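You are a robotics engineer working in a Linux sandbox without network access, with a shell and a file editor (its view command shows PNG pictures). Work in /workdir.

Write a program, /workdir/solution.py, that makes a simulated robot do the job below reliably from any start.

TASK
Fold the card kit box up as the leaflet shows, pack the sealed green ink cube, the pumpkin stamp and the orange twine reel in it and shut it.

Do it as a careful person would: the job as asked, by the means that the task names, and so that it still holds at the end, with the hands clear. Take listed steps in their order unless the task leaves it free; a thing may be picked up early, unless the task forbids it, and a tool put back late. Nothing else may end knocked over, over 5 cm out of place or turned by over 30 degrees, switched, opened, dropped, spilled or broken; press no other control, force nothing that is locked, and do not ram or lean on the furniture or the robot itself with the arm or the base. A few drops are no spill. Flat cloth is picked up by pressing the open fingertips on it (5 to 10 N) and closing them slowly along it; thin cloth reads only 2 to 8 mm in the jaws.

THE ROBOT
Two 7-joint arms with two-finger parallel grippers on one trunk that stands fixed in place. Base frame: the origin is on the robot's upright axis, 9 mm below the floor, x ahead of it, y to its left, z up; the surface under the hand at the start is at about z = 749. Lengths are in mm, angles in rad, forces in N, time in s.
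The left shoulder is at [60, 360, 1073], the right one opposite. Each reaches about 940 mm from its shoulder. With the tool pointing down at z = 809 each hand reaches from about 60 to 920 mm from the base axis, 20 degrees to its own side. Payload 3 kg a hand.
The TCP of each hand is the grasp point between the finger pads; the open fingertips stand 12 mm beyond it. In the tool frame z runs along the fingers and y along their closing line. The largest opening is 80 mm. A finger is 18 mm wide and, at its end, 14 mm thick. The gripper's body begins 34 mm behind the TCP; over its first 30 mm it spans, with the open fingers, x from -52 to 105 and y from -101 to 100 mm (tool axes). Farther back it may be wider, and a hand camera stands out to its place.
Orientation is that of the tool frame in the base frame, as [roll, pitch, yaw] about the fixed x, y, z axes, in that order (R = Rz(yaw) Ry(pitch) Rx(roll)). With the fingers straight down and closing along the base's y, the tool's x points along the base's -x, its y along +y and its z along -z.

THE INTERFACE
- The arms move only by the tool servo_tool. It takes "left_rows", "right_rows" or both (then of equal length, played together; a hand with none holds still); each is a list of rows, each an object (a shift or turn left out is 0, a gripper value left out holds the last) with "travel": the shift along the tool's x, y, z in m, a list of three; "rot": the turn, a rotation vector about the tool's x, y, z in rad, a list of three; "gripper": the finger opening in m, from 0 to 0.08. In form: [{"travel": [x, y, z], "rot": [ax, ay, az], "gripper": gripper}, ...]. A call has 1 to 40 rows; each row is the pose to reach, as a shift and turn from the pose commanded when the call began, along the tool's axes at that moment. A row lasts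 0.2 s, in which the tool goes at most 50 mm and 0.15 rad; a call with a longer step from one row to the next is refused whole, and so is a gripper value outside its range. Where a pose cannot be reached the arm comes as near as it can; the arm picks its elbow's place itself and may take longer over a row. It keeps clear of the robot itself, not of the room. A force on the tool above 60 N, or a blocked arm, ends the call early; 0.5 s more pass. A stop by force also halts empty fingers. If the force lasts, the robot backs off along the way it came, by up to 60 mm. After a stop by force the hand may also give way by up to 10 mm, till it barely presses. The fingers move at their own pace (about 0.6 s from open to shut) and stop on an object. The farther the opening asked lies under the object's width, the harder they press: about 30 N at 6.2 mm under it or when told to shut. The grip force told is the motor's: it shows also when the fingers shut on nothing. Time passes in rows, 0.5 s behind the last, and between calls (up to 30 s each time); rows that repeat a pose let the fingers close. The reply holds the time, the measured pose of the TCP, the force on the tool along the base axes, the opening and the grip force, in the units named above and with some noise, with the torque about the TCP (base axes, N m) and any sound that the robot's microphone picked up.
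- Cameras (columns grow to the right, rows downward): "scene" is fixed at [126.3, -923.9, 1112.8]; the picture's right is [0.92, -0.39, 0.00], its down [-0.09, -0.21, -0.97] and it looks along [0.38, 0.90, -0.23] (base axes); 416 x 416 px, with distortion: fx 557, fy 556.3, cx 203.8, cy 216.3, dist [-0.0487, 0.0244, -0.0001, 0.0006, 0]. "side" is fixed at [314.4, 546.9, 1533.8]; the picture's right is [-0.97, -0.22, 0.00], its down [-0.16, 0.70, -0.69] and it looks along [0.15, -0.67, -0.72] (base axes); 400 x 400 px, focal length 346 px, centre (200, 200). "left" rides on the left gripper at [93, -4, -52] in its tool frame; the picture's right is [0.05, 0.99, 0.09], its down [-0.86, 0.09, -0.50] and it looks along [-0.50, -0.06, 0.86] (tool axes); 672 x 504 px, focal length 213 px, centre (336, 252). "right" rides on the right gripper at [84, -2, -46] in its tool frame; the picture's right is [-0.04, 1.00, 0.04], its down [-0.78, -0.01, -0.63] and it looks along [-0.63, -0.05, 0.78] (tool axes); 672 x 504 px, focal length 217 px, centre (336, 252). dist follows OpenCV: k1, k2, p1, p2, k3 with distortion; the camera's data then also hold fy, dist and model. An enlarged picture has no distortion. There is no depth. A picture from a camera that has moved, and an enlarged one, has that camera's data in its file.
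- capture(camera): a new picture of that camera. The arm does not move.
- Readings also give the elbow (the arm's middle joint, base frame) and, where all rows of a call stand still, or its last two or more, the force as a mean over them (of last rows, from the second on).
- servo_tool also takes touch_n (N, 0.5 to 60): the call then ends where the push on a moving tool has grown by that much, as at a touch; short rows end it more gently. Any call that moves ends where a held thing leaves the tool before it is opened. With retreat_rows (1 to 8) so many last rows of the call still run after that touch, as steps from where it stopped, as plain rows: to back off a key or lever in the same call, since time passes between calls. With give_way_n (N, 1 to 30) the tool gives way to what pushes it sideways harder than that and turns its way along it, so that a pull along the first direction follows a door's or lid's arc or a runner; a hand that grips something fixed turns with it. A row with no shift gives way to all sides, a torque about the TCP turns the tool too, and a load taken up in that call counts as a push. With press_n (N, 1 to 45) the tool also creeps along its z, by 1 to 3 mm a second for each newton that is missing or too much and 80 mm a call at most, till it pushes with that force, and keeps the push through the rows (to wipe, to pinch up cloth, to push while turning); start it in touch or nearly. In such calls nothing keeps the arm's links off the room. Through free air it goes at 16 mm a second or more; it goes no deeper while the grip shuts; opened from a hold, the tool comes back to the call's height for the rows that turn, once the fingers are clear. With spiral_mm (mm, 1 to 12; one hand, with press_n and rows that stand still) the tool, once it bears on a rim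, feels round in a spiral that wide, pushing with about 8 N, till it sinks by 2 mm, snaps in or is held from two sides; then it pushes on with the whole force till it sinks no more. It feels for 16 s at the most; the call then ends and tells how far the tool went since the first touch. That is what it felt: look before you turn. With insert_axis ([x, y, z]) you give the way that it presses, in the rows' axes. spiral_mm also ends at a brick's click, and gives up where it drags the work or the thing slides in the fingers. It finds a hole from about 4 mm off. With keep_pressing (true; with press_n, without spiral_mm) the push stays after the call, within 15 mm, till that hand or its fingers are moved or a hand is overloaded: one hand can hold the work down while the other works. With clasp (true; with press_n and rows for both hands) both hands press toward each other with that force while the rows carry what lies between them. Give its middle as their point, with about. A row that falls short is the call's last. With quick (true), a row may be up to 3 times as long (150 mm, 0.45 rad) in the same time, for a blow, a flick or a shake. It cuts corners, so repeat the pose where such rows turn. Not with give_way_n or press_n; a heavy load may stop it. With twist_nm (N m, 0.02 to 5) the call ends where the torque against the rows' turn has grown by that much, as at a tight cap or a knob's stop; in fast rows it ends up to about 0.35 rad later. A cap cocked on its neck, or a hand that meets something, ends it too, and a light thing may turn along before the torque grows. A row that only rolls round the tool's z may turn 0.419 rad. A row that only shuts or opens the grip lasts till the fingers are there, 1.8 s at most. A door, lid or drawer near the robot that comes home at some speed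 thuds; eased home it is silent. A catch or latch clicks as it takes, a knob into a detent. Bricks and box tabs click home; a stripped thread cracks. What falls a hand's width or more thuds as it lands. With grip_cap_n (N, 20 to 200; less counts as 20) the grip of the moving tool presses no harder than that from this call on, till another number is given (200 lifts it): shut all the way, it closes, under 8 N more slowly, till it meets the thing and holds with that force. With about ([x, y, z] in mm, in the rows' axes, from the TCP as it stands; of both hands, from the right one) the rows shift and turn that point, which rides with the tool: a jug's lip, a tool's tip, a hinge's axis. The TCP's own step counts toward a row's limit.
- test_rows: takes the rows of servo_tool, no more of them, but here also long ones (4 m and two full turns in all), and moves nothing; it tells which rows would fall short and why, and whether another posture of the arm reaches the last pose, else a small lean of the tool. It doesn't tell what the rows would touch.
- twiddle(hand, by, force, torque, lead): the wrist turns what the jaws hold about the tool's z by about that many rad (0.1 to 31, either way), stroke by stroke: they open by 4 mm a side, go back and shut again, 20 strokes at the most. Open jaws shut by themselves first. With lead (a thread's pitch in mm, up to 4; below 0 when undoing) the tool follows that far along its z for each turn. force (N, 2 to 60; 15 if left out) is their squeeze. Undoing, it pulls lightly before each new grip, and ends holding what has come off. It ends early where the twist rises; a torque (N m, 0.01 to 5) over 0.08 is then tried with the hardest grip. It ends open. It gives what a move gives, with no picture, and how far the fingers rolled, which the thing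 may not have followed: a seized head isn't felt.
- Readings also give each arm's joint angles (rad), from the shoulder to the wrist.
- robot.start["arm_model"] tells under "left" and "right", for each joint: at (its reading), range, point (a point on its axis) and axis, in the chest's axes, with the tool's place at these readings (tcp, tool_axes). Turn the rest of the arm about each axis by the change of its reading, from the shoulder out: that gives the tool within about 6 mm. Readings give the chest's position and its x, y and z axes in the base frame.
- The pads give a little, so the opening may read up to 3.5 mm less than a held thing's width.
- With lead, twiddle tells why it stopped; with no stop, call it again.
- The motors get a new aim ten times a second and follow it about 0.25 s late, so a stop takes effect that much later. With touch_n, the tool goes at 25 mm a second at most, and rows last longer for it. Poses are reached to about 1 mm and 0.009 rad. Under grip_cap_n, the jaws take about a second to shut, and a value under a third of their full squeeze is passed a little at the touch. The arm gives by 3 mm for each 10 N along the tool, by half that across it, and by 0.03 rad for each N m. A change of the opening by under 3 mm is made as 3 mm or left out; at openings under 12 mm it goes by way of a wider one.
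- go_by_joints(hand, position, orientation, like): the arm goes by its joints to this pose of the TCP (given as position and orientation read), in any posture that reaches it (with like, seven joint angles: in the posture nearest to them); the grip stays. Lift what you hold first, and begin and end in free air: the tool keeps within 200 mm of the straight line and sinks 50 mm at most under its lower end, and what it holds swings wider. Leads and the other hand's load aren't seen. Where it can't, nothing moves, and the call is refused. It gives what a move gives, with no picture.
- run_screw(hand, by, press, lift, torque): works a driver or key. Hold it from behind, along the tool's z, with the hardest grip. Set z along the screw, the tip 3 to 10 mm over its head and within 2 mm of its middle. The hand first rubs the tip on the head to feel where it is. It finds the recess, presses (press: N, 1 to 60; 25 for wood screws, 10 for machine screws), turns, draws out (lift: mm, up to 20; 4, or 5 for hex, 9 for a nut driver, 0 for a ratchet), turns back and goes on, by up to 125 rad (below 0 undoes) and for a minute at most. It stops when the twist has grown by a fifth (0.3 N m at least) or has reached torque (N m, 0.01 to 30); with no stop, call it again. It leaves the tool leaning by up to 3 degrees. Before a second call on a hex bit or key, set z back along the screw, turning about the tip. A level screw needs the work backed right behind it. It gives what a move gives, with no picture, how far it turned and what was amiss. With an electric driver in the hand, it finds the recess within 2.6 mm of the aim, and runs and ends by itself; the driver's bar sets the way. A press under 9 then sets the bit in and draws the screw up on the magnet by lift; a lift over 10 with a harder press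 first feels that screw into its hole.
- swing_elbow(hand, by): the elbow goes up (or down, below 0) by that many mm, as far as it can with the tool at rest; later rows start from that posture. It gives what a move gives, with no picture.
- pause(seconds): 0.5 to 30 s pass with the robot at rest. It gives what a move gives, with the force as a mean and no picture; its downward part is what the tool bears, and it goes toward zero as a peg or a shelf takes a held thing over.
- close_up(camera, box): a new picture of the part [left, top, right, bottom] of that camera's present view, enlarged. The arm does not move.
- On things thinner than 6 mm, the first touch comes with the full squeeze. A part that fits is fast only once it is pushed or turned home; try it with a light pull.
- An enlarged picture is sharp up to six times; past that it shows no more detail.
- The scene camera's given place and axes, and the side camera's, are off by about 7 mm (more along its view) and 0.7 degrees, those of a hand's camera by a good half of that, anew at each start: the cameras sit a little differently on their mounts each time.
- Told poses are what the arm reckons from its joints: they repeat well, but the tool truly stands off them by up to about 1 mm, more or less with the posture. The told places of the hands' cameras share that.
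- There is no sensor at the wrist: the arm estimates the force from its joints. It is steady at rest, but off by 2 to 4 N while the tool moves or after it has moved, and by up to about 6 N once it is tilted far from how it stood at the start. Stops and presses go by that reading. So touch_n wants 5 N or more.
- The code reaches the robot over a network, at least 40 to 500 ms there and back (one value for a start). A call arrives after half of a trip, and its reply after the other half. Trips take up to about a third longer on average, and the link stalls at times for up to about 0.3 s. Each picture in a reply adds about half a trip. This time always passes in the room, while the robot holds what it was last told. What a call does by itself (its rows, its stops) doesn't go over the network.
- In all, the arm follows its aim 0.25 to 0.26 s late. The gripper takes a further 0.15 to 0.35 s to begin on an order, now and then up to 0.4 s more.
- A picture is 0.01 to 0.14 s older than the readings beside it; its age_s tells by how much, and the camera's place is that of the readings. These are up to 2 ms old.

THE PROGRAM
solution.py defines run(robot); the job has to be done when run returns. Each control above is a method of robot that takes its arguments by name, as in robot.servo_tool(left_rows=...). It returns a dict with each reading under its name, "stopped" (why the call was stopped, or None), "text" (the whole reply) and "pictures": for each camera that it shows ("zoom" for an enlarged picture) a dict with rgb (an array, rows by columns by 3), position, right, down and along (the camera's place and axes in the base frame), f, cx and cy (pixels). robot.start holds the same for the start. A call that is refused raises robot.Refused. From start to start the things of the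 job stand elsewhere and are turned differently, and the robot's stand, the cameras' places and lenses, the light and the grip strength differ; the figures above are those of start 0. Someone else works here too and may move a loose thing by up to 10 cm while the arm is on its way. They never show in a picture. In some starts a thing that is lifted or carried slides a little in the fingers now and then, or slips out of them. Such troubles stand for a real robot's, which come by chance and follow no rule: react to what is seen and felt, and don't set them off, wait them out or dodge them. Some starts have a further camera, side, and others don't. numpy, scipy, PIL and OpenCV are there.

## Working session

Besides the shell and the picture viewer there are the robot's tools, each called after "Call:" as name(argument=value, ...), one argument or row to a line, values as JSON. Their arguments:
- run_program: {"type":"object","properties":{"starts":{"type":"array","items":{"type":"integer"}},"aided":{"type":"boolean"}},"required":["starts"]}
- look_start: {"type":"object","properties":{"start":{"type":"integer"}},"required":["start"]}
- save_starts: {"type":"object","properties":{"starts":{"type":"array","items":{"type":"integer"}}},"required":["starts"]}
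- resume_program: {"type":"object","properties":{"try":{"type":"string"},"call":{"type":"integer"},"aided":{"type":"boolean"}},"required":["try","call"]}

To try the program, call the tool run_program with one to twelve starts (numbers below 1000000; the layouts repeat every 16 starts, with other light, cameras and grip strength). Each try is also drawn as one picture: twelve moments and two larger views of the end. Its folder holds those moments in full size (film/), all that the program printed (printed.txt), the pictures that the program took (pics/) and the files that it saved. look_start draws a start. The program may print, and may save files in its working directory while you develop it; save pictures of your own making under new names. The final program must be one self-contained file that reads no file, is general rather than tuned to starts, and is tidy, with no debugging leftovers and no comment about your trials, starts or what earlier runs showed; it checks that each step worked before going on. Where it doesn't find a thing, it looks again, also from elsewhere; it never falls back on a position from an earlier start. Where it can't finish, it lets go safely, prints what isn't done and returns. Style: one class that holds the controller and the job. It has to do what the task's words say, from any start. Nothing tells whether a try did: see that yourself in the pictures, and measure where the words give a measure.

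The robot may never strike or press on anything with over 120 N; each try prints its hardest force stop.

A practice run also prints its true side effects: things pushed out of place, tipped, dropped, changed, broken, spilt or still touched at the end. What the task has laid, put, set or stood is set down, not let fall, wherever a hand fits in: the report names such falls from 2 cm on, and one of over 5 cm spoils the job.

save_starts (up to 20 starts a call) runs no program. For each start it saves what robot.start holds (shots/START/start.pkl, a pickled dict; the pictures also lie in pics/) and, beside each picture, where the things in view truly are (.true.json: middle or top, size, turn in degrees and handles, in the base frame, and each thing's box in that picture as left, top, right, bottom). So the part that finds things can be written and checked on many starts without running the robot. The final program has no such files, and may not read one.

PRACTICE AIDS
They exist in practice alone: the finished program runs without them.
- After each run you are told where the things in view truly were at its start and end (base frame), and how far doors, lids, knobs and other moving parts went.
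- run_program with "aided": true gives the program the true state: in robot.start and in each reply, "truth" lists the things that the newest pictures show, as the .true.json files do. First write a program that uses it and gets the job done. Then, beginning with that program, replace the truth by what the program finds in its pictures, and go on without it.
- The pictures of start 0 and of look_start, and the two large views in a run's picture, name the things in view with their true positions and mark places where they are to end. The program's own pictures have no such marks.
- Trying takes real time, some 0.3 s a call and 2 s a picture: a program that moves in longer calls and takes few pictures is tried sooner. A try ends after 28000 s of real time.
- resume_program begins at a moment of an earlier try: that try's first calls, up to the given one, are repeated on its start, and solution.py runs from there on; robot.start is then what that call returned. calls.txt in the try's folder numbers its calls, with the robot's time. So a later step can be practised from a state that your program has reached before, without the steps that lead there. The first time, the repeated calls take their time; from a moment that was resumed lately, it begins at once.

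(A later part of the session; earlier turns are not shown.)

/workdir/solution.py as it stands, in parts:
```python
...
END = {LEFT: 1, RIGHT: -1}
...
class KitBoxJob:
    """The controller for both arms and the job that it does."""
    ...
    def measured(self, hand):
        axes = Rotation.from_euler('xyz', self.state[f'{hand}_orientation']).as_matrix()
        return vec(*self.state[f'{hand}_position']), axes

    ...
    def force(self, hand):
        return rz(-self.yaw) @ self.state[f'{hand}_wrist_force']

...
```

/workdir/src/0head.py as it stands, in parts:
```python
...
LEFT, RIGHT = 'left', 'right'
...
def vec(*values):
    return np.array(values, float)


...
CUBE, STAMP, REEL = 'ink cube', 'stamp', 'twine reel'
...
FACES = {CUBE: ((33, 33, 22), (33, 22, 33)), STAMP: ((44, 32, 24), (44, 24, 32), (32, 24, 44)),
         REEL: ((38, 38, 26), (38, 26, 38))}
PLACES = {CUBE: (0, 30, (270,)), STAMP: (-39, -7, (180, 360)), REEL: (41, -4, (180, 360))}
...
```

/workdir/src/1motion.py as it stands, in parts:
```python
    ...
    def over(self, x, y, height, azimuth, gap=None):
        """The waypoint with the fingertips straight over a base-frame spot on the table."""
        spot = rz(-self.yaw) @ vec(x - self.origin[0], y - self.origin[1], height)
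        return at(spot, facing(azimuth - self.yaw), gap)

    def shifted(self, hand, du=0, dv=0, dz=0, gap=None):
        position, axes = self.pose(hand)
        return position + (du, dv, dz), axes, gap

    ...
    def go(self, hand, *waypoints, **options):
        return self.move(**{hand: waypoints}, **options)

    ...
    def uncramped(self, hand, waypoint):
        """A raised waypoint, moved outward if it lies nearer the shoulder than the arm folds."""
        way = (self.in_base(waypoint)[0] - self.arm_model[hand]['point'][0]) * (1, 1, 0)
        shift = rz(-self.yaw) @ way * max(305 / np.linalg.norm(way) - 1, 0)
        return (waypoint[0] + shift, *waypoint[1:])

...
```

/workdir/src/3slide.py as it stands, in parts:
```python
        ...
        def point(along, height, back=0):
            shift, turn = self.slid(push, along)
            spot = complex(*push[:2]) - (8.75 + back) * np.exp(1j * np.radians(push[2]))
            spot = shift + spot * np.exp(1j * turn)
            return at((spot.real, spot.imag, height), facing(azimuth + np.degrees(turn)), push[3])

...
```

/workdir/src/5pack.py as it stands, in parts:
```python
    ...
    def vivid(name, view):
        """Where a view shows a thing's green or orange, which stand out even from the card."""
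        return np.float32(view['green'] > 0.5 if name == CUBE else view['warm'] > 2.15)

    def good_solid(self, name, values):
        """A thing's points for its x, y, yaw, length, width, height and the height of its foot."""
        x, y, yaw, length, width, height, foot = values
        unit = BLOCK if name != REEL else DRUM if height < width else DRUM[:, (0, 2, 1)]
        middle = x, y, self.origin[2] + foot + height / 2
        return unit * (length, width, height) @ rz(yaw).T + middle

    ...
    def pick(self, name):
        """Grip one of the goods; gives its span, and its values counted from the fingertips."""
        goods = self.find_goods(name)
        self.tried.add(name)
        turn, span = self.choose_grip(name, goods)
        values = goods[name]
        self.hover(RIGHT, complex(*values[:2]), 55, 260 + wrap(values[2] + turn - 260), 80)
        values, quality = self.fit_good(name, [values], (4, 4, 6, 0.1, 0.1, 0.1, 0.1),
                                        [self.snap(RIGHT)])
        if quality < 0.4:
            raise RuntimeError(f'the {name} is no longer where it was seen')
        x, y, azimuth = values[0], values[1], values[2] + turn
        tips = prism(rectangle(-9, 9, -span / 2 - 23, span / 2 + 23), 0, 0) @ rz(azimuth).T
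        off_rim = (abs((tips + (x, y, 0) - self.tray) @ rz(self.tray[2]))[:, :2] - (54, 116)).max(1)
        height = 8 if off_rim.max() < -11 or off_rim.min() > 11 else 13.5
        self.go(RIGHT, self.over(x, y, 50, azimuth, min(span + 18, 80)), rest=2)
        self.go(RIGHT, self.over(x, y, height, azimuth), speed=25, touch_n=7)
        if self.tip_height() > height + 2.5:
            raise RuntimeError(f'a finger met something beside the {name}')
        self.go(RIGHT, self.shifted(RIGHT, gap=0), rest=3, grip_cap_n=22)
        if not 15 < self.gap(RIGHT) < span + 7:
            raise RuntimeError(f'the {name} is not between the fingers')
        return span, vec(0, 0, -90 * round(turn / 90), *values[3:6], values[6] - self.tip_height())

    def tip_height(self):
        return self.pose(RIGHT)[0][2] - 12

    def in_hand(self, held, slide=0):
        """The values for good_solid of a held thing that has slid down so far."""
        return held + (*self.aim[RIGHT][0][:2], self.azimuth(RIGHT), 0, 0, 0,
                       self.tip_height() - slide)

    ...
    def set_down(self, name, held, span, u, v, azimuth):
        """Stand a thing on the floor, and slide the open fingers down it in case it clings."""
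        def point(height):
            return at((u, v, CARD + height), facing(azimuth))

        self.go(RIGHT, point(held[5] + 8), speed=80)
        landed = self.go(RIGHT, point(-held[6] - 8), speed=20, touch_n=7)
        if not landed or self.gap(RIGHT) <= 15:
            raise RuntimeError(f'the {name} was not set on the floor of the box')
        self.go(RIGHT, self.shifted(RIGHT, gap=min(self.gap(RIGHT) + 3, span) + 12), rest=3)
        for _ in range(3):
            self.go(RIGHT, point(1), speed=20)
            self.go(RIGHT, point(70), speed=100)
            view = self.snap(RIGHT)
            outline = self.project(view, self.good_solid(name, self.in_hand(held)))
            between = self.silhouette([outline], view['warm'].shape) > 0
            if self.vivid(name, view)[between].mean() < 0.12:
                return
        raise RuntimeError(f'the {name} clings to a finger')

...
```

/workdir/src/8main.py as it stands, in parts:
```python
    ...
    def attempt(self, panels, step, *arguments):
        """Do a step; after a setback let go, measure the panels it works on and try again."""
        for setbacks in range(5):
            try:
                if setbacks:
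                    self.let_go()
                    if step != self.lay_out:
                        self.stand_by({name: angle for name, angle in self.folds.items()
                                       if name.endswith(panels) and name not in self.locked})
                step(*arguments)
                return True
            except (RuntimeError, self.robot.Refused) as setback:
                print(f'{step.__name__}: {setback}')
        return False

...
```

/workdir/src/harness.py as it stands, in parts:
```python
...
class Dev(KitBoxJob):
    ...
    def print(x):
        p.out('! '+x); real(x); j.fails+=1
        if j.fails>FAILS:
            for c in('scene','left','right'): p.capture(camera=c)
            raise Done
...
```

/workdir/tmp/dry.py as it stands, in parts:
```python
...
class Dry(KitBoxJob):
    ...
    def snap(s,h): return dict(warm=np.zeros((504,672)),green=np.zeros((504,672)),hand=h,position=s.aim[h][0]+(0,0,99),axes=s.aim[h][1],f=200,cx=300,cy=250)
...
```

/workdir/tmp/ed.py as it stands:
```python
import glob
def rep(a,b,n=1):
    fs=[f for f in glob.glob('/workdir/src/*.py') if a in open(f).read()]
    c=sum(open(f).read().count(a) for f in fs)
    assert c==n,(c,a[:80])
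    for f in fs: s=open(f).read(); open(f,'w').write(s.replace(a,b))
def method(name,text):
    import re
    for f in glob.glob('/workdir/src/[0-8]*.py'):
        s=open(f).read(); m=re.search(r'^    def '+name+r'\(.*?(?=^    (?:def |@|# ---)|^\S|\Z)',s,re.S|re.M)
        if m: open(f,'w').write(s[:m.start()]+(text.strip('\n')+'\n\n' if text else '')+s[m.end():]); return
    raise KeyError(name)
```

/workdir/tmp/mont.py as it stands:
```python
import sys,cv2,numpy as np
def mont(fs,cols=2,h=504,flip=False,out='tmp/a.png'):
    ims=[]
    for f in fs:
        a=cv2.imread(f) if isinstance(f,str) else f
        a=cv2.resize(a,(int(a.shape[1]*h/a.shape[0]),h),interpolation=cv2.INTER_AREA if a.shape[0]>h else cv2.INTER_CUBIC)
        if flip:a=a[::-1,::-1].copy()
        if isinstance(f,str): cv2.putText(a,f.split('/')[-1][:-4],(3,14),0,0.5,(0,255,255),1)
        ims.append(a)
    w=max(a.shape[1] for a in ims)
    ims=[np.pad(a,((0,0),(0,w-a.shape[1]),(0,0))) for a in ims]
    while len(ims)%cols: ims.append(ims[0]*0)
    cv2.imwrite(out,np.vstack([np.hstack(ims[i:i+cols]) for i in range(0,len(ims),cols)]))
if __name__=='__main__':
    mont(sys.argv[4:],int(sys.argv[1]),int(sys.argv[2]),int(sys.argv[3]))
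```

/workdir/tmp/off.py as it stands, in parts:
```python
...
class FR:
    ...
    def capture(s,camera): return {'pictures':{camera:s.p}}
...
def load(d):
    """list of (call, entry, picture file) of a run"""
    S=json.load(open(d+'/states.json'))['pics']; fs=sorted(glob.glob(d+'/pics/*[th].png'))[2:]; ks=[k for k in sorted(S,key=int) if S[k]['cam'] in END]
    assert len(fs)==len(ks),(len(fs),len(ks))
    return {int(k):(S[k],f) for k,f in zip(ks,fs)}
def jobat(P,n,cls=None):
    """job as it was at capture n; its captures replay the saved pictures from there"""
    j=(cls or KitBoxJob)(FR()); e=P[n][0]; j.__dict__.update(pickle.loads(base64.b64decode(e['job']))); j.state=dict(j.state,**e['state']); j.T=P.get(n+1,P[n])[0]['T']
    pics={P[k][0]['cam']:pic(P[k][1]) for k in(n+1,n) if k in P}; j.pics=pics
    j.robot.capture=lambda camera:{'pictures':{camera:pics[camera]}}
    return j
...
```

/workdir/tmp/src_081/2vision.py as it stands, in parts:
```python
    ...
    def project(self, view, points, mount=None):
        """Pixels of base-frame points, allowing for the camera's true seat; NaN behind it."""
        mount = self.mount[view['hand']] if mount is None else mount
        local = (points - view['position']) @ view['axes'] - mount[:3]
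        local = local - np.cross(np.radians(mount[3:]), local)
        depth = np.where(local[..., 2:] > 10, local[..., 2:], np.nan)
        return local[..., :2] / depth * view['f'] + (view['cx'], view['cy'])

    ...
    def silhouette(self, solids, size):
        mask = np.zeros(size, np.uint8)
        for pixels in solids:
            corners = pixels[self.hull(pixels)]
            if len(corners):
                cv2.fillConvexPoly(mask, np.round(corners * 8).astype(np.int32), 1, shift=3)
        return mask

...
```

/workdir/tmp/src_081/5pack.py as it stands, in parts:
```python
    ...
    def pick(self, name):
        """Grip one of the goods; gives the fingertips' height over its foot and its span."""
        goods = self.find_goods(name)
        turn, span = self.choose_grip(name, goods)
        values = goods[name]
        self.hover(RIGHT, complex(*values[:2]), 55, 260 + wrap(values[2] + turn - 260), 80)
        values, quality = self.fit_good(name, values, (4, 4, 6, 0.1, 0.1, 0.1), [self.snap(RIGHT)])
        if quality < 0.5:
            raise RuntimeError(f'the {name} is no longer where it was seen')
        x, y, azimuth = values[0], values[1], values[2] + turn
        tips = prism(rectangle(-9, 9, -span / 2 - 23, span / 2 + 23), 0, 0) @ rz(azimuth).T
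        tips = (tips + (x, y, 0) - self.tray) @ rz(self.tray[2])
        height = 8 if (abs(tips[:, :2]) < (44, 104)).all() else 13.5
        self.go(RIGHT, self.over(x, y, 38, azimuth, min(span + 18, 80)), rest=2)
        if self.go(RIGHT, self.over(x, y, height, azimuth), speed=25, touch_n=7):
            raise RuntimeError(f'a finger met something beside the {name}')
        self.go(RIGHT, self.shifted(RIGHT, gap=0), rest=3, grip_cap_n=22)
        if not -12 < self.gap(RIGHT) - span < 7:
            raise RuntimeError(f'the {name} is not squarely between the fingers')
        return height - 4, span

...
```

```bash
cd /workdir && grep -vE 'hover.*\| *$|release|let_go|stand_by|^~ (stamp|twine|locate)' runs/082_start103/log.txt | sed -E 's/ w-?[0-9]\.[0-9]//g' | cut -c1-135
```

```text
# 10 pack('ink cube',) call 342 t635 elbow0
343 hover:742 r[-15.2 -289.3 176.7] F[0 -1 0] g80.1 | Rs=88 Ls=88 Rfe=90 Lfe=90 Rbe=88 Lbe=86 fw=89 wt=81 iw=98 bw=42 lid=17 Rw=45 Lw=4
~ ink cube [575.8 -109.8 3.3 31.4 32.4 21.3 4.1] [575.0, -110.0, 748.0]
~ fit q1.00 [-1.1 0.4 1.5 0. 0. 0. 0.]
349 pick:1300 r[ 33. -251.3 62.1] F[0 -1 0] g49.0 |
350 pick:1301 r[ 32.8 -251.2 19.7] F[0 -1 -1] g49.0 |
351 pick:1304 r[ 32.9 -251.4 19.8] F[0 -2 0] g33.6 |
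352 bring:1320 r[ 32.5 -251.2 62.8] F[1 0 -1] g33.6 | cube[574 -110 791 -85 0]
353 hover:742 r[ -0.7 -125. 62.8] F[1 0 -2] g0.0 | cube[532 19 743 -88 0]
! stopped in row 4 (right hand): the held thing left the tool; the commanded pose is now the measured one
! pack: the ink cube slipped out of the fingers
~ ink cube [532. 20.5 3.5 32.6 32.2 22. 0.1] [532.0, 19.0, 743.0]
~ ink cube [531.6 19.2 2.3 33.1 33.6 21.4 0.3] [532.0, 19.0, 743.0]
~ fit q1.00 [0.2 0.4 -0.4 0. -0. 0. 0.]
376 pick:1300 r[ -2.8 -120. 62.8] F[0 -1 -1] g50.7 |
377 pick:1301 r[ -3. -119.7 20.1] F[1 -1 0] g50.7 |
378 pick:1304 r[ -2.7 -119.9 20.2] F[1 -1 0] g33.3 |
379 bring:1320 r[ -2.7 -120.3 66.9] F[1 -2 -1] g0.0 | cube[539 25 743 -84 0]
! stopped in row 3 (right hand): the held thing left the tool; the commanded pose is now the measured one
380 bring:1320 l[ 0.1 234.4 162.1] F[0 1 -2] g79.8 |
381 bring:1320 r[ -2.8 -120.1 66.9] F[1 -1 -1] g0.0 |
! pack: the ink cube slipped out of the fingers
~ ink cube [539.5 26.4 6.3 32.5 32.2 21.7 0.1] [539.0, 25.0, 743.0]
~ ink cube [538.8 25.1 6.4 33.1 33.4 21.6 0.3] [539.0, 25.0, 743.0]
400 hover:742 r[ 4.9 -114.3 66.3] F[1 -1 -2] g80.1 | cube[453 -13 743 -89 0]
~ fit q0.00 [0. 0. 0. 0. 0. 0. 0.]
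! pack: the ink cube is no longer where it was seen
~ ink cube [452.8 -12.4 2.1 33.3 32.1 22. 0.1] [453.0, -13.0, 743.0]
~ ink cube [453.1 -13.4 1.4 33.3 33.7 21.1 0.3] [453.0, -13.0, 743.0]
~ fit q1.00 [0.2 0.7 0.1 0. -0. 0. 0.]
421 pick:1300 r[-82.5 -148.6 61.] F[0 0 0] g51.0 |
422 pick:1301 r[-82.3 -148.2 19.4] F[2 0 -1] g51.0 |
423 pick:1304 r[-82.3 -148.3 19.5] F[2 0 -1] g33.3 |
424 bring:1320 r[-82.2 -149.3 66.1] F[1 -2 -1] g33.3 | cube[454 -14 790 -88 0]
425 hover:742 r[ 0.5 -125.4 65.4] F[0 0 -1] g33.3 | cube[535 14 790 -87 0]
~ fit q1.00 [0.6 1.2 -0. 0. -0. -0. -1.]
427 bring:1320 r[ 0.5 -125.7 70.] F[0 -1 -1] g33.3 | cube[535 14 794 -87 0]
428 hover:742 r[-0.1 29.5 70.2] F[-1 -2 0] g33.3 | cube[526 169 794 -87 0]
431 set_down:1355 r[0.8 29.5 44.1] F[0 -1 0] g33.3 | cube[527 168 768 -87 0]
432 set_down:1356 r[0.2 30. 22.3] F[0 0 0] g33.3 | cube[526 169 746 -87 0]
433 set_down:1359 r[0.2 30. 22.3] F[1 0 0] g45.4 |
434 set_down:1361 r[0.7 29.3 16.4] F[1 0 0] g45.4 |
435 set_down:1362 r[0.3 29.8 84.7] F[2 -2 -1] g45.4 |
# 11 pack('stamp',) call 439 t766 elbow542
~ fit q0.97 [0.6 -0.5 1.2 -0. 0. -0. -0.]
446 pick:1300 r[-27.5 -273. 61.7] F[2 0 1] g49.0 |
447 pick:1301 r[-27.1 -273. 25.2] F[0 0 0] g49.0 |
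448 pick:1304 r[-27.2 -273. 25.2] F[0 0 0] g31.4 |
449 bring:1320 r[-27.5 -273.2 68.] F[-1 0 -1] g31.4 | stamp[515 -135 791 -27 0]
450 hover:742 r[-38.5 -125. 68.5] F[0 0 0] g31.4 | stamp[496 13 792 3 0]
~ fit q0.95 [2.7 -0. 0.6 -0. 0. -0. -0.3]
452 bring:1320 r[-40. -123.7 72.3] F[0 -1 0] g31.4 | stamp[494 14 796 3 0]
453 hover:742 r[-38.9 -6. 73.] F[1 -2 -1] g31.4 | stamp[489 131 796 3 0]
456 set_down:1355 r[-38.6 -6.7 46.3] F[2 -1 0] g31.4 | stamp[489 131 770 3 0]
457 set_down:1356 r[-38.5 -6.8 23.9] F[0 -1 0] g31.4 | stamp[489 131 747 3 0]
458 set_down:1359 r[-39.1 -6.9 23.8] F[0 0 1] g43.4 |
459 set_down:1361 r[-39.6 -6.7 15.9] F[2 0 0] g43.4 |
460 set_down:1362 r[-39.6 -7. 84.7] F[0 -1 0] g43.4 |
# 12 pack('twine reel',) call 464 t800 elbow541
# end t800 elbow0
```

```bash
cd /workdir && cat > tmp/e.py <<'E'
from ed import *
rep("""        self.go(RIGHT, self.over(x, y, height, azimuth), speed=25, touch_n=7)
        if self.tip_height() > height + 2.5:
""","""        if self.go(RIGHT, self.over(x, y, height, azimuth), speed=25, touch_n=7):
            self.go(RIGHT, self.shifted(RIGHT, dz=1.5))
        if self.tip_height() > 17:
""")
rep("self.go(RIGHT, point(1), speed=20)","self.go(RIGHT, point(2), speed=20)")
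rep("for setbacks in range(5):","for setbacks in range(8):")
E
cd tmp && python3 e.py; cd ..; ./mk from=081_start109:12 fails=4 last=12 | tail -1
```

```text
resume 081_start109 call 341
```

Call:
resume_program(
  try="081_start109",
  call=341,
  aided=true,
)

```text
start 109: the program ran to its end; ended at 661 s after 25 calls; force stops 0; side effects: none; picture: runs/083_start109/film.png
truly, at the start (base frame, mm): card kit box middle [575.0, 30.0, 737.0], turned -63.0 degrees; sealed green ink cube middle [702.0, -214.0, 750.0], turned -37.0 degrees; card kit box inside top [577.0, 31.0, 739.0], turned -63.0 degrees; pumpkin stamp middle [661.0, -258.0, 752.0], turned -4.0 degrees; orange twine reel middle [586.0, -296.0, 752.0], turned -136.0 degrees; card kit box left front ear middle [452.0, 76.0, 737.0], turned to -0.0 degrees (shut 90.0, open 0.0); card kit box left side middle [531.0, 117.0, 737.0], turned to 0.0 degrees (shut 90.0, open 0.0); card kit box front wall middle [498.0, -10.0, 737.0], turned to -0.0 degrees (shut 90.0, open 0.0); card kit box wall top middle [476.0, -21.0, 737.0], turned to -0.0 degrees (shut 90.0, open 0.0); card kit box inner wall middle [456.0, -31.0, 737.0], turned to 0.0 degrees (shut 90.0, open 0.0); card kit box left back ear middle [608.0, 156.0, 737.0], turned to 0.0 degrees (shut 90.0, open 0.0); card kit box right front ear middle [541.0, -96.0, 737.0], turned to -0.0 degrees (shut 90.0, open 0.0); card kit box back wall middle [653.0, 71.0, 737.0], turned to -0.0 degrees (shut 90.0, open 0.0); card kit box right side middle [620.0, -56.0, 737.0], turned to 0.0 degrees (shut 90.0, open 0.0); kit goods tray middle [658.0, -267.0, 741.0], turned -54.0 degrees; card kit box right back ear middle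 [697.0, -16.0, 737.0], turned to 0.0 degrees (shut 90.0, open 0.0)
truly, at the end (base frame, mm): card kit box middle [522.0, 130.0, 737.0], turned -1.0 degrees; sealed green ink cube middle [523.0, 159.0, 749.0], turned 0.0 degrees; card kit box inside top [522.0, 131.0, 739.0], turned -1.0 degrees; pumpkin stamp middle [483.0, 121.0, 751.0], turned 0.0 degrees; orange twine reel middle [562.0, 125.0, 751.0], turned 161.0 degrees; card kit box lid flap middle [524.0, 276.0, 883.0], turned to 75.4 degrees (shut 90.0, open 0.0); card kit box wall top middle [522.0, 66.0, 779.0], turned to 79.5 degrees (shut 90.0, open 0.0); card kit box inner wall middle [522.0, 70.0, 759.0], turned to 99.4 degrees (shut 90.0, open 0.0); card kit box front wall middle [522.0, 63.0, 758.0], turned to 89.4 degrees (shut 90.0, open 0.0); card kit box left front ear middle [470.0, 67.0, 758.0], turned to 89.5 degrees (shut 90.0, open 0.0); card kit box right front ear middle [573.0, 66.0, 758.0], turned to 89.5 degrees (shut 90.0, open 0.0); card kit box lid middle [524.0, 257.0, 818.0], turned to 17.0 degrees (shut 90.0, open 0.0); card kit box left side middle [445.0, 130.0, 758.0], turned to 88.4 degrees (shut 90.0, open 0.0); card kit box right side middle [600.0, 129.0, 758.0], turned to 88.4 degrees (shut 90.0, open 0.0); card kit box left lid wing middle [441.0, 250.0, 826.0], turned to 44.3 degrees (shut 90.0, open 0.0); card kit box right lid wing middle [607.0, 249.0, 826.0], turned to 43.2 degrees (shut 90.0, open 0.0)
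truly, parts that move: card kit box left front ear turns from 90 (shut) to 0 (open) degrees: -0 at the start, -0 to 112.5 on the way, 89.5 at the end; card kit box left side turns from 90 (shut) to 0 (open) degrees: 0 at the start, 0 to 115.6 on the way, 88.4 at the end; card kit box front wall turns from 90 (shut) to 0 (open) degrees: -0 at the start, -0 to 90.6 on the way, 89.4 at the end; card kit box wall top turns from 90 (shut) to 0 (open) degrees: -0 at the start, -1.8 to 98 on the way, 79.5 at the end; card kit box inner wall turns from 90 (shut) to 0 (open) degrees: 0 at the start, -9.3 to 108.2 on the way, 99.4 at the end; card kit box left back ear turns from 90 (shut) to 0 (open) degrees: 0 at the start, 0 to 164.2 on the way, 88.3 at the end; card kit box right front ear turns from 90 (shut) to 0 (open) degrees: -0 at the start, -0 to 112.6 on the way, 89.5 at the end; card kit box back wall turns from 90 (shut) to 0 (open) degrees: -0 at the start, -0.2 to 90.9 on the way, 43 at the end
```

```bash
cd /workdir && grep -E 'set_down|fit q|^!' runs/083_start109/log.txt | sed -E 's/ w-?[0-9]\.[0-9]//g' | cut -c1-135; cd tmp; cat > t29.py <<'E'
from off import *
for r in '082_start103','083_start109','081_start109':
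    P=load('/workdir/runs/'+r)
    for n in P:
        if P[n][0]['tag'].startswith('set_down') or (r[:3]=='081' and n in(355,362)):
            j=jobat(P,n); v=j.snap(RIGHT); name=REEL if '109' in r else [k for k in PLACES if k not in j.packed][0]
            m=j.silhouette([j.project(v,j.good_solid(name,j.in_hand(vec(0,0,0,*FACES[name][0],-9.5))))],v['warm'].shape)>0
            print(r,n,name,j.vivid(name,v)[m].mean())
E
python3 t29.py
```

```text
~ fit q1.00 [0.7 0.9 0.3 -0. -0. -0. -0.]
~ fit q1.00 [1.6 0.7 -0.3 -0. -0. -0. -1.5]
358 set_down:1356 r[40.6 -3.9 48.9] F[0 1 0] g34.6 | reel[562 125 776 161 0]
359 set_down:1357 r[41.2 -4.1 23.5] F[1 1 0] g34.6 | reel[562 125 751 161 0]
360 set_down:1360 r[41.2 -4.2 23.5] F[1 1 0] g47.9 |
361 set_down:1362 r[40. -3.1 17.3] F[0 1 0] g47.9 |
362 set_down:1363 r[40.2 -4. 85.9] F[-2 0 0] g47.9 |Traceback (most recent call last):
  File "/workdir/tmp/t29.py", line 3, in <module>
    P=load('/workdir/runs/'+r)
  File "/workdir/tmp/off.py", line 24, in load
    assert len(fs)==len(ks),(len(fs),len(ks))
           ^^^^^^^^^^^^^^^^
AssertionError: (44, 45)
```

```bash
cd /workdir && sed -i "s/\.png'))\[2:\]; ks=\(.*\)$/.png')); ks=\1; fs=fs[len(fs)-len(ks):]/" tmp/off.py && (cd tmp; python3 t29.py); python3 - <<'E'
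import glob,json
s=''.join(open(f).read() for f in sorted(glob.glob('/workdir/src/[0-8]*.py')))
job=json.load(open('runs/081_start109/states.json'))['pics']['362']['job']
s+=f'''
import pickle,base64
def run(robot):
    j=KitBoxJob(robot); j.__dict__.update(pickle.loads(base64.b64decode({job!r})))
    j.aim={{h:j.measured(h) for h in END}}
    for h in (16,2,70):
        j.go(RIGHT,j.shifted(RIGHT,dz=3+h-j.tip_height()),speed=20 if h<50 else 100)
        print(h,j.force(RIGHT),[(t['centre'],t['tilt']) for t in robot.capture(camera='right')['truth'] if 'reel' in t['name']])
'''
open('solution.py','w').write(s)
E
```

```text
082_start103 436 ink cube 0.0
082_start103 461 stamp 0.005010737
083_start109 363 twine reel 0.0022973416
081_start109 355 twine reel 0.2812808
081_start109 362 twine reel 0.07635346
```

Call:
resume_program(
  try="081_start109",
  call=358,
  aided=true,
)

```text
start 109: the program ran to its end; ended at 656 s after 6 calls; force stops 0; side effects: none; picture: runs/084_start109/film.png
truly, at the start (base frame, mm): card kit box middle [575.0, 30.0, 737.0], turned -63.0 degrees; sealed green ink cube middle [702.0, -214.0, 750.0], turned -37.0 degrees; card kit box inside top [577.0, 31.0, 739.0], turned -63.0 degrees; pumpkin stamp middle [661.0, -258.0, 752.0], turned -4.0 degrees; orange twine reel middle [586.0, -296.0, 752.0], turned -136.0 degrees; card kit box left front ear middle [452.0, 76.0, 737.0], turned to -0.0 degrees (shut 90.0, open 0.0); card kit box left side middle [531.0, 117.0, 737.0], turned to 0.0 degrees (shut 90.0, open 0.0); card kit box front wall middle [498.0, -10.0, 737.0], turned to -0.0 degrees (shut 90.0, open 0.0); card kit box wall top middle [476.0, -21.0, 737.0], turned to -0.0 degrees (shut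 90.0, open 0.0); card kit box inner wall middle [456.0, -31.0, 737.0], turned to 0.0 degrees (shut 90.0, open 0.0); card kit box left back ear middle [608.0, 156.0, 737.0], turned to 0.0 degrees (shut 90.0, open 0.0); card kit box right front ear middle [541.0, -96.0, 737.0], turned to -0.0 degrees (shut 90.0, open 0.0); card kit box back wall middle [653.0, 71.0, 737.0], turned to -0.0 degrees (shut 90.0, open 0.0); card kit box right side middle [620.0, -56.0, 737.0], turned to 0.0 degrees (shut 90.0, open 0.0); kit goods tray middle [658.0, -267.0, 741.0], turned -54.0 degrees; card kit box right back ear middle [697.0, -16.0, 737.0], turned to 0.0 degrees (shut 90.0, open 0.0)
truly, at the end (base frame, mm): card kit box middle [523.0, 130.0, 737.0], turned -1.0 degrees; sealed green ink cube middle [523.0, 159.0, 749.0], turned 0.0 degrees; card kit box inside top [523.0, 131.0, 739.0], turned -1.0 degrees; pumpkin stamp middle [483.0, 121.0, 751.0], turned 0.0 degrees; orange twine reel middle [563.0, 119.0, 751.0], turned 164.0 degrees; card kit box right side middle [600.0, 129.0, 758.0], turned to 88.4 degrees (shut 90.0, open 0.0); card kit box wall top middle [522.0, 66.0, 779.0], turned to 79.5 degrees (shut 90.0, open 0.0); card kit box lid flap middle [524.0, 276.0, 883.0], turned to 75.4 degrees (shut 90.0, open 0.0); card kit box inner wall middle [522.0, 70.0, 759.0], turned to 99.4 degrees (shut 90.0, open 0.0); card kit box right back ear middle [577.0, 194.0, 758.0], turned to 86.2 degrees (shut 90.0, open 0.0); card kit box front wall middle [522.0, 63.0, 758.0], turned to 89.4 degrees (shut 90.0, open 0.0); card kit box back wall middle [523.0, 211.0, 751.0], turned to 43.0 degrees (shut 90.0, open 0.0); card kit box left front ear middle [471.0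, 67.0, 758.0], turned to 89.5 degrees (shut 90.0, open 0.0); card kit box right lid wing middle [607.0, 249.0, 826.0], turned to 43.2 degrees (shut 90.0, open 0.0); card kit box left back ear middle [469.0, 194.0, 758.0], turned to 88.3 degrees (shut 90.0, open 0.0); card kit box lid middle [524.0, 257.0, 818.0], turned to 17.0 degrees (shut 90.0, open 0.0)
truly, parts that move: card kit box left front ear turns from 90 (shut) to 0 (open) degrees: -0 at the start, -0 to 89.5 on the way, 89.5 at the end; card kit box left side turns from 90 (shut) to 0 (open) degrees: 0 at the start, 0 to 88.4 on the way, 88.4 at the end; card kit box front wall turns from 90 (shut) to 0 (open) degrees: -0 at the start, -0 to 89.4 on the way, 89.4 at the end; card kit box wall top turns from 90 (shut) to 0 (open) degrees: -0 at the start, -0 to 79.5 on the way, 79.5 at the end; card kit box inner wall turns from 90 (shut) to 0 (open) degrees: 0 at the start, 0 to 99.4 on the way, 99.4 at the end; card kit box left back ear turns from 90 (shut) to 0 (open) degrees: 0 at the start, 0 to 88.3 on the way, 88.3 at the end; card kit box right front ear turns from 90 (shut) to 0 (open) degrees: -0 at the start, -0 to -0 on the way, -0 at the end; card kit box back wall turns from 90 (shut) to 0 (open) degrees: -0 at the start, -0 to 43 on the way, 43 at the end
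16 [ 0.39977352 -0.10090159 -0.8       ] [([563.0, 117.0, 755.0], 9)]
2 [-0.39864622  0.60090032 -0.4       ] [([563.0, 119.0, 751.0], 0)]
70 [-0.19549027  2.00044584 -1.        ] [([563.0, 119.0, 751.0], 0)]
```

```bash
cd /workdir && ./mk from=081_start99:13 fails=4 | tail -1
```

```text
resume 081_start99 call 372
```

Call:
resume_program(
  try="081_start99",
  call=372,
  aided=true,
)

```text
start 99: the program ran to its end; ended at 654 s after 47 calls; force stops 0; side effects: none; picture: runs/085_start99/film.png
truly, at the start (base frame, mm): card kit box middle [573.0, 139.0, 733.0], turned 60.0 degrees; sealed green ink cube middle [562.0, -179.0, 745.0], turned -72.0 degrees; card kit box inside top [572.0, 140.0, 734.0], turned 60.0 degrees; pumpkin stamp middle [481.0, -129.0, 747.0], turned -140.0 degrees; orange twine reel middle [384.0, -132.0, 748.0], turned 42.0 degrees; card kit box back wall middle [498.0, 184.0, 733.0], turned to -0.0 degrees (shut 90.0, open 0.0); card kit box lid middle [427.0, 225.0, 733.0], turned to -0.0 degrees (shut 90.0, open 0.0); card kit box right back ear middle [548.0, 267.0, 733.0], turned to 0.0 degrees (shut 90.0, open 0.0); card kit box right lid wing middle [469.0, 302.0, 733.0], turned to 0.0 degrees (shut 90.0, open 0.0); card kit box left back ear middle [449.0, 100.0, 733.0], turned to 0.0 degrees (shut 90.0, open 0.0); card kit box left lid wing middle [381.0, 151.0, 733.0], turned to 0.0 degrees (shut 90.0, open 0.0); card kit box right side middle [622.0, 223.0, 733.0], turned to 0.0 degrees (shut 90.0, open 0.0); card kit box lid flap middle [360.0, 264.0, 733.0], turned to 0.0 degrees (shut 90.0, open 0.0); card kit box left side middle [524.0, 56.0, 733.0], turned to 0.0 degrees (shut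 90.0, open 0.0); card kit box front wall middle [648.0, 95.0, 733.0], turned to -0.0 degrees (shut 90.0, open 0.0); kit goods tray middle [482.0, -148.0, 737.0], turned -96.0 degrees
truly, at the end (base frame, mm): card kit box middle [527.0, 125.0, 733.0], turned -10.0 degrees; sealed green ink cube middle [529.0, 161.0, 744.0], turned -100.0 degrees; card kit box inside top [528.0, 126.0, 734.0], turned -10.0 degrees; pumpkin stamp middle [486.0, 125.0, 746.0], turned 169.0 degrees; orange twine reel middle [567.0, 115.0, 747.0], turned -20.0 degrees; card kit box wall top middle [517.0, 62.0, 775.0], turned to 80.8 degrees (shut 90.0, open 0.0); card kit box inner wall middle [517.0, 66.0, 755.0], turned to 98.0 degrees (shut 90.0, open 0.0); card kit box lid flap middle [518.0, 69.0, 755.0], turned to 91.4 degrees (shut 90.0, open 0.0); card kit box front wall middle [516.0, 59.0, 754.0], turned to 89.3 degrees (shut 90.0, open 0.0); card kit box lid middle [528.0, 129.0, 773.0], turned to 90.6 degrees (shut 90.0, open 0.0); card kit box left front ear middle [466.0, 71.0, 754.0], turned to 89.5 degrees (shut 90.0, open 0.0); card kit box right front ear middle [567.0, 54.0, 754.0], turned to 89.5 degrees (shut 90.0, open 0.0); card kit box left lid wing middle [456.0, 139.0, 757.0], turned to 87.1 degrees (shut 90.0, open 0.0); card kit box right lid wing middle [599.0, 115.0, 757.0], turned to 87.1 degrees (shut 90.0, open 0.0); card kit box left side middle [452.0, 138.0, 754.0], turned to 89.1 degrees (shut 90.0, open 0.0); card kit box right side middle [603.0, 112.0, 754.0], turned to 89.0 degrees (shut 90.0, open 0.0)
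truly, parts that move: card kit box back wall turns from 90 (shut) to 0 (open) degrees: -0 at the start, -0.4 to 90.7 on the way, 90.6 at the end; card kit box lid turns from 90 (shut) to 0 (open) degrees: -0 at the start, -0.4 to 90.6 on the way, 90.6 at the end; card kit box right back ear turns from 90 (shut) to 0 (open) degrees: 0 at the start, 0 to 162.7 on the way, 90 at the end; card kit box right lid wing turns from 90 (shut) to 0 (open) degrees: 0 at the start, 0 to 94.6 on the way, 87.1 at the end; card kit box left back ear turns from 90 (shut) to 0 (open) degrees: 0 at the start, 0 to 161.3 on the way, 90 at the end; card kit box left lid wing turns from 90 (shut) to 0 (open) degrees: 0 at the start, 0 to 90.3 on the way, 87.1 at the end; card kit box right side turns from 90 (shut) to 0 (open) degrees: 0 at the start, 0 to 112.7 on the way, 89 at the end; card kit box lid flap turns from 90 (shut) to 0 (open) degrees: 0 at the start, -2.7 to 170.6 on the way, 91.4 at the end
The box is folded, packed and shut.
```

```bash
cd /workdir && sed -i 's/\[between\].mean() < 0.12/[between].mean() < 0.08/' src/5pack.py
sed -n '12,50p' runs/085_start99/log.txt | sed -E 's/ (cube|stamp|reel)\[[^]]*\]//g; s/ w-?[0-9]\.[0-9]//g; s/^([0-9]+ [a-z]{3,6})[a-z_]*:[0-9]+/\1/; s/([0-9])\.[0-9]?([] ])/\1\2/g; s/ g[0-9]+//g' | cut -c1-125
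```

```text
384 lower l[117 0 94] F[-1 1 1] r[-112 5 103] F[-1 0 2] | Lbe=90 lid=33 box[519 114 733 -5 0]
385 lower l[102 0 95] F[5 1 1] r[-94 5 103] F[-2 -1 1] | Rw=51 Lw=78 box[511 115 735 -11 2]
386 lower l[90 -4 88] F[7 0 2] r[-83 6 102] F[-8 -1 3] | Rw=92 Lw=89 box[516 116 735 -11 1]
387 lower l[89 -3 88] F[12 -1 1] r[-82 6 103] F[-12 -1 4] |
388 lower l[90 -11 73] F[12 1 5] r[-83 -4 85] F[-12 -1 4] | lid=46 Rw=94 box[518 120 736 -12 2]
389 lower l[91 -14 63] F[13 1 4] r[-82 -8 74] F[-13 -2 4] | lid=54 box[519 123 737 -13 3]
390 lower l[91 -15 55] F[12 1 7] r[-83 -10 63] F[-12 -1 4] | lid=61 box[520 125 737 -13 3]
391 lower l[114 -15 59] F[-1 2 2] r[-110 -12 63] F[0 -1 1] | lid=62 Rw=86 Lw=86 box[526 122 733 -11 0]
392 lower l[113 -16 54] F[-1 3 1] | lid=65
393 lower l[113 83 94] F[0 2 0] r[-110 -130 107] F[1 0 1] | bw=86 lid=53 Rw=84 Lw=83
394 stand l[-0 235 161] F[1 1 1] r[-1 -76 132] F[0 -1 0] |
395 travel l[ 0 234 162] F[2 1 1] |
~ locate q0.96 err[0 -0 0] Rw=90/84
398 shut l[0 43 95] F[2 0 1] |
399 shut l[0 24 75] F[2 2 2] | bw=90 lid=66 Rw=86 Lw=86
400 shut l[0 35 87] F[0 -1 1] |
401 stand l[ 0 234 161] F[2 0 -1] r[-0 -76 132] F[0 -1 1] |
~ locate q0.96 err[1 -0 0] Rw=94/86
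404 tuck l[0 91 25] F[0 3 0] r[ 0 -93 37] F[0 -2 0] |
405 tuck l[0 86 24] F[0 5 1] r[ 0 -75 38] F[2 -4 3] | bw=84 lid=71 box[528 128 733 -10 0]
406 tuck l[1 86 23] F[0 8 0] r[ 1 -73 39] F[0 -9 4] |
407 tuck r[ 0 -64 63] F[1 -2 2] | bw=82 lid=61 box[526 124 733 -10 0]
408 tuck r[ 0 -64 57] F[-1 -7 16] | bw=80 lid=65
409 tuck l[0 30 80] F[2 3 0] H14 | bw=88 lid=62 box[527 126 733 -10 0]
410 tuck l[0 26 75] F[-1 5 8] H14 | bw=91 lid=64 fl=102
411 tuck l[0 23 71] F[1 2 9] H14 | lid=71 fl=110
412 tuck l[0 22 67] F[1 3 10] H14 | lid=77 fl=114
413 releas H10 r[ 0 -65 63] F[0 -4 -3] |
414 releas r[ 0 -105 72] F[-1 -3 1] | lid=80 fl=96
415 tuck l[0 20 57] F[0 2 7] | lid=90 fl=91
416 releas l[0 20 64] F[2 0 2] |
417 stand l[-0 235 162] F[2 0 0] r[ 0 -75 131] F[-1 -1 1] |
~ locate q0.97 err[1 -0 1]
! The box is folded, packed and shut.
# end t654 elbow557
```

```bash
cd /workdir && for s in 108 111; do sed -n '/^# 1 /,/^# 2 /p' runs/081_start$s/log.txt | grep -E 'pry|feel|^~' | sed -E 's/^[0-9]+ (.)[a-z_]*:[0-9]+ r\[ ?([-0-9.]+) +[-0-9.]+ +([-0-9.]+) ?\] F\[ ?([-0-9]+) +[-0-9]+ +([-0-9]+)\].*/\1\2,\3(\4,\5)/; s/~ locate q[0-9.]* /\n/' | tr '\n' ' '; echo; grep -B1 '^# 1 ' runs/081_start$s/log.txt | head -1; done; grep -c 'feel' runs/081*/log.txt | tr '\n' ' ' | sed 's/runs.081_start//g; s/.log.txt//g'; for d in runs/078* runs/081*; do sed -n '/^# 1 /,$p' $d/log.txt | awk '/^#/{if(n)printf n; n=0} /feel/{n++}'; echo -n ' '; done
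```

```text
93 pry:830 H42 r[-89.6 -45.5 74.9] F[0 1 1] g74.1 w-1.0 | 94 pry:834 H41 r[-89.6 -45.1 22.7] F[1 -1 2] g74.1 w-1.1 | 95 feel:318 H42 r[-89.5 -44.9 15.5] F[2 -1 7] g73.8 w-1.1 | 96 pry:838 H41 r[-86.8 -45.3 15.8] F[-2 0 4] g74.1 w-1.1 | 97 pry:843 H42 r[-80.7 -44.9 15.4] F[-5 -2 3] g75.0 w-1.1 | 98 pry:843 H41 r[-79.7 -44.9 15.3] F[-13 -4 4] g76.3 w-1.1 | 99 pry:843 H41 r[-78.7 -44.9 15.2] F[-17 -5 5] g76.9 w-1.1 | 100 pry:846 H42 r[-72.5 -44.1 17.5] F[-3 -2 7] g74.7 w-1.1 | 101 pry:848 H42 r[-59.1 -44.8 46.2] F[0 0 1] g74.1 w-1.1 | 102 pry:851 H42 r[-85.7 -45.3 35.] F[1 0 2] g74.1 w-1.1 | 103 pry:834 H41 r[-89.1 -45.1 22.7] F[2 1 2] g74.1 w-1.1 | 104 feel:318 H41 r[-89.7 -45. 15.5] F[1 -2 6] g73.8 w-1.1 | 105 pry:838 H42 r[-86.7 -45.4 15.7] F[-1 -2 3] g74.1 w-1.1 | 106 pry:843 H42 r[-79.8 -45.5 15.6] F[-4 -1 6] g74.7 w-1.1 | 107 pry:843 H41 r[-78.7 -45. 15.2] F[-12 -4 8] g76.0 w-1.1 | 108 pry:843 H41 r[-78.2 -44.9 15.] F[-16 -6 7] g76.6 w-1.1 | 109 pry:846 H41 r[-74.6 -44.3 17.3] F[-9 -3 10] g75.3 w-1.1 | 110 pry:848 H42 r[-59. -45.6 45.9] F[0 0 0] g74.1 w-1.1 | 111 pry:851 H42 r[-85.7 -45.6 34.7] F[1 0 1] g74.1 w-1.1 | 112 pry:834 H42 r[-89.8 -45.3 23.1] F[2 1 1] g74.1 w-1.1 | 113 feel:318 H41 r[-89.2 -44.9 15.5] F[1 -2 7] g73.8 w-1.1 | 114 pry:838 H41 r[-87.7 -45. 15.5] F[-3 -2 4] g74.4 w-1.1 | 115 pry:843 H41 r[-79.7 -45.1 15.3] F[-6 0 5] g74.7 w-1.1 | 116 pry:843 H41 r[-78.3 -44.7 15.1] F[-15 -5 9] g76.3 w-1.1 | 117 pry:843 H41 r[-78. -44.7 15.1] F[-17 -4 7] g76.6 w-1.1 | 118 pry:846 H41 r[-74.2 -44.2 17.2] F[-7 -2 8] g75.0 w-1.1 | 119 pry:848 H42 r[-59.2 -45. 46.1] F[0 0 2] g74.1 w-1.1 | 120 pry:851 H41 r[-85. -45.9 34.6] F[1 0 0] g74.1 w-1.1 | 121 pry:854 H42 r[-88. -45.3 19.9] F[-1 -1 0] g74.1 w-1.1 |  at[522.4 132.2 744.2] -1.0 Ls=0  at[522.3 132.3 744.2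] -1.0 Ls=0 138 pry:830 H41 r[-89. -45.2 75.1] F[0 0 1] g74.1 w-1.0 | 139 pry:834 H42 r[-89. -44.8 23.6] F[-1 0 1] g74.1 w-1.1 | 140 feel:318 H42 r[-88.6 -45.1 15.5] F[0 -1 5] g74.1 w-1.1 | 141 pry:838 H42 r[-85.2 -45.2 16.1] F[0 0 2] g74.1 w-1.1 | 142 pry:843 H42 r[-80.4 -45.3 15.5] F[-7 -2 2] g75.3 w-1.1 | 143 pry:843 H41 r[-79.3 -45.1 15.3] F[-14 -3 4] g76.0 w-1.1 | 144 pry:843 H41 r[-78.8 -45.1 15.2] F[-17 -6 4] g76.6 w-1.1 | 145 pry:846 H41 r[-78.5 -44.7 15.5] F[-14 -4 3] g76.3 w-1.1 | 146 pry:848 H42 r[-59.9 -44.8 46.] F[-1 0 1] g74.1 w-1.1 | 147 pry:851 H42 r[-84.4 -45.6 35.5] F[-1 0 1] g74.1 w-1.1 | 148 pry:834 H42 r[-88.7 -44.9 23.9] F[0 -1 1] g74.1 w-1.1 | 149 feel:318 H42 r[-88.6 -45. 15.4] F[1 0 5] g73.8 w-1.1 | 150 pry:838 H42 r[-86. -45.1 15.5] F[-4 -1 4] g74.4 w-1.1 | 151 pry:843 H41 r[-78.8 -45.4 15.3] F[-7 0 4] g74.7 w-1.1 | 152 pry:843 H41 r[-77.6 -45.1 15.] F[-15 -4 4] g76.0 w-1.1 | 153 pry:843 H41 r[-76.8 -45. 14.8] F[-19 -6 5] g76.9 w-1.1 | 154 pry:846 H41 r[-76.7 -45.1 14.8] F[-16 -4 4] g76.6 w-1.1 | 155 pry:848 H41 r[-60.5 -45. 47.4] F[-7 -3 5] g75.0 w-1.0 | 156 pry:851 H41 r[-83.9 -45.1 35.3] F[0 1 1] g74.1 w-1.1 | 157 pry:854 H42 r[-86.5 -44.5 20.6] F[2 -1 1] g74.1 w-1.1 |  at[523.6 133.7 744.2] -0.3 Ls=63 
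~ locate q1.00 at[521.7 132.3 744.2] -1.6
97 pry:830 H45 r[-88.8 -44.9 75.1] F[-1 1 -1] g74.0 w-1.0 | 98 pry:834 H45 r[-89.4 -45. 22.7] F[-1 2 0] g74.0 w-1.1 | 99 feel:318 H45 r[-88.7 -45.5 15.1] F[-2 -3 5] g74.0 w-1.1 | 100 pry:838 H44 r[-86.5 -45.4 15.3] F[-4 1 1] g74.4 w-1.1 | 101 pry:843 H44 r[-80. -45.2 15.3] F[-10 -2 3] g75.1 w-1.1 | 102 pry:843 H44 r[-79.3 -45. 15.1] F[-16 -3 4] g76.2 w-1.1 | 103 pry:843 H44 r[-78.5 -45.2 15.] F[-19 -3 3] g76.6 w-1.1 | 104 pry:846 H43 r[-73. -44.3 17.3] F[-9 1 6] g75.1 w-1.1 | 105 pry:848 H44 r[-59. -45.4 46.1] F[-1 0 0] g74.0 w-1.0 | 106 pry:851 H44 r[-85. -45.6 35.] F[-1 0 0] g74.0 w-1.1 | 107 pry:834 H43 r[-88.5 -45.1 22.8] F[-1 0 1] g74.0 w-1.1 | 108 feel:318 H44 r[-88.6 -45.5 15.2] F[-3 0 5] g74.0 w-1.1 | 109 pry:838 H44 r[-86.1 -44.7 15.5] F[-4 -1 3] g74.4 w-1.1 | 110 pry:843 H44 r[-79. -44.8 15.3] F[-7 1 3] g74.7 w-1.1 | 111 pry:843 H43 r[-77.9 -44.7 15.1] F[-16 -4 5] g75.8 w-1.1 | 112 pry:843 H43 r[-77.4 -44.6 15.] F[-19 -4 6] g76.6 w-1.1 | 113 pry:846 H43 r[-73. -43.9 17.1] F[-10 1 7] g74.7 w-1.1 | 114 pry:848 H43 r[-58.2 -45.7 45.8] F[0 2 0] g74.0 w-1.0 | 115 pry:851 H43 r[-84.3 -45.4 35.3] F[-2 1 0] g74.0 w-1.1 | 116 pry:834 H44 r[-88.7 -44.8 23.2] F[-3 1 1] g74.0 w-1.1 | 117 feel:318 H43 r[-88.2 -45. 15.2] F[-2 -1 6] g74.0 w-1.1 | 118 pry:838 H43 r[-87. -44.9 15.1] F[-5 0 5] g74.4 w-1.1 | 119 pry:843 H43 r[-78.4 -45. 15.3] F[-8 0 5] g74.7 w-1.1 | 120 pry:843 H43 r[-77.1 -44.7 15.] F[-16 -4 7] g75.8 w-1.1 | 121 pry:843 H43 r[-76.6 -44.6 14.8] F[-20 -6 7] g76.6 w-1.1 | 122 pry:846 H43 r[-72.7 -44.1 16.8] F[-11 0 9] g75.1 w-1.0 | 123 pry:848 H43 r[-58.3 -45.1 46.] F[-2 1 -1] g74.0 w-1.0 | 124 pry:851 H44 r[-84.3 -44.9 34.5] F[-1 0 -1] g74.0 w-1.1 | 125 pry:854 H43 r[-86.5 -45.8 19.3] F[-4 0 2] g74.0 w-1.1 |  at[525.7 194.6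 746.] 1.1 Ls=-0  at[525.8 194.8 746.] 1.1 Ls=0 143 pry:830 H38 r[-89.4 -45.2 75.6] F[-1 1 0] g74.0 w-1.0 | 144 pry:834 H39 r[-89. -44.5 23.] F[-1 0 0] g74.0 w-1.1 | 145 feel:318 H38 r[-88.4 -44.7 15.4] F[-2 0 4] g74.0 w-1.1 | 146 pry:838 H38 r[-86. -44.6 15.7] F[-4 2 0] g74.0 w-1.1 | 147 pry:843 H38 r[-80.2 -44.5 15.4] F[-9 -1 1] g75.1 w-1.1 | 148 pry:843 H38 r[-79. -44.5 15.1] F[-17 -1 2] g76.2 w-1.1 | 149 pry:843 H37 r[-78.4 -44.4 15.2] F[-18 -2 3] g76.6 w-1.1 | 150 pry:846 H38 r[-71.9 -43.6 17.2] F[-6 -1 5] g74.7 w-1.1 | 151 pry:848 H38 r[-58.4 -45.1 46.6] F[-2 2 0] g74.0 w-1.0 | 152 pry:851 H38 r[-84.7 -45.4 35.2] F[-1 2 0] g74.0 w-1.1 | 153 pry:834 H38 r[-89.1 -44.8 23.2] F[-1 1 0] g74.0 w-1.1 | 154 feel:318 H38 r[-88.7 -44.5 15.5] F[-1 1 3] g74.0 w-1.1 | 155 pry:838 H39 r[-85.2 -44.7 15.5] F[-2 2 1] g74.0 w-1.1 | 156 pry:843 H38 r[-78.8 -44.6 15.3] F[-7 -1 4] g74.7 w-1.1 | 157 pry:843 H37 r[-77.9 -44.4 15.] F[-16 -4 6] g75.8 w-1.1 | 158 pry:843 H37 r[-77.5 -44.4 15.] F[-19 -4 4] g76.2 w-1.1 | 159 pry:846 H37 r[-77.1 -44.4 15.1] F[-15 -4 6] g75.8 w-1.1 | 160 pry:848 H37 r[-62.5 -44.3 46.8] F[-9 -3 4] g75.1 w-1.0 | 161 pry:851 H38 r[-84.2 -45.6 35.4] F[-2 2 0] g74.0 w-1.1 | 162 pry:854 H38 r[-86.9 -44.5 20.4] F[-2 1 0] g74.0 w-1.1 |  at[527.7 195.4 746.] 1.8 Ls=64 
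~ locate q1.00 at[524.1 193.6 746.] 0.6
101:13 103:16 104:7 105:26 107:15 108:18 109:11 110:13 111:17 99:12 11112 33112 26225 11112 12112 23112 22123 13122 33122  13122  51122 11112 11112 51112 11122 
```

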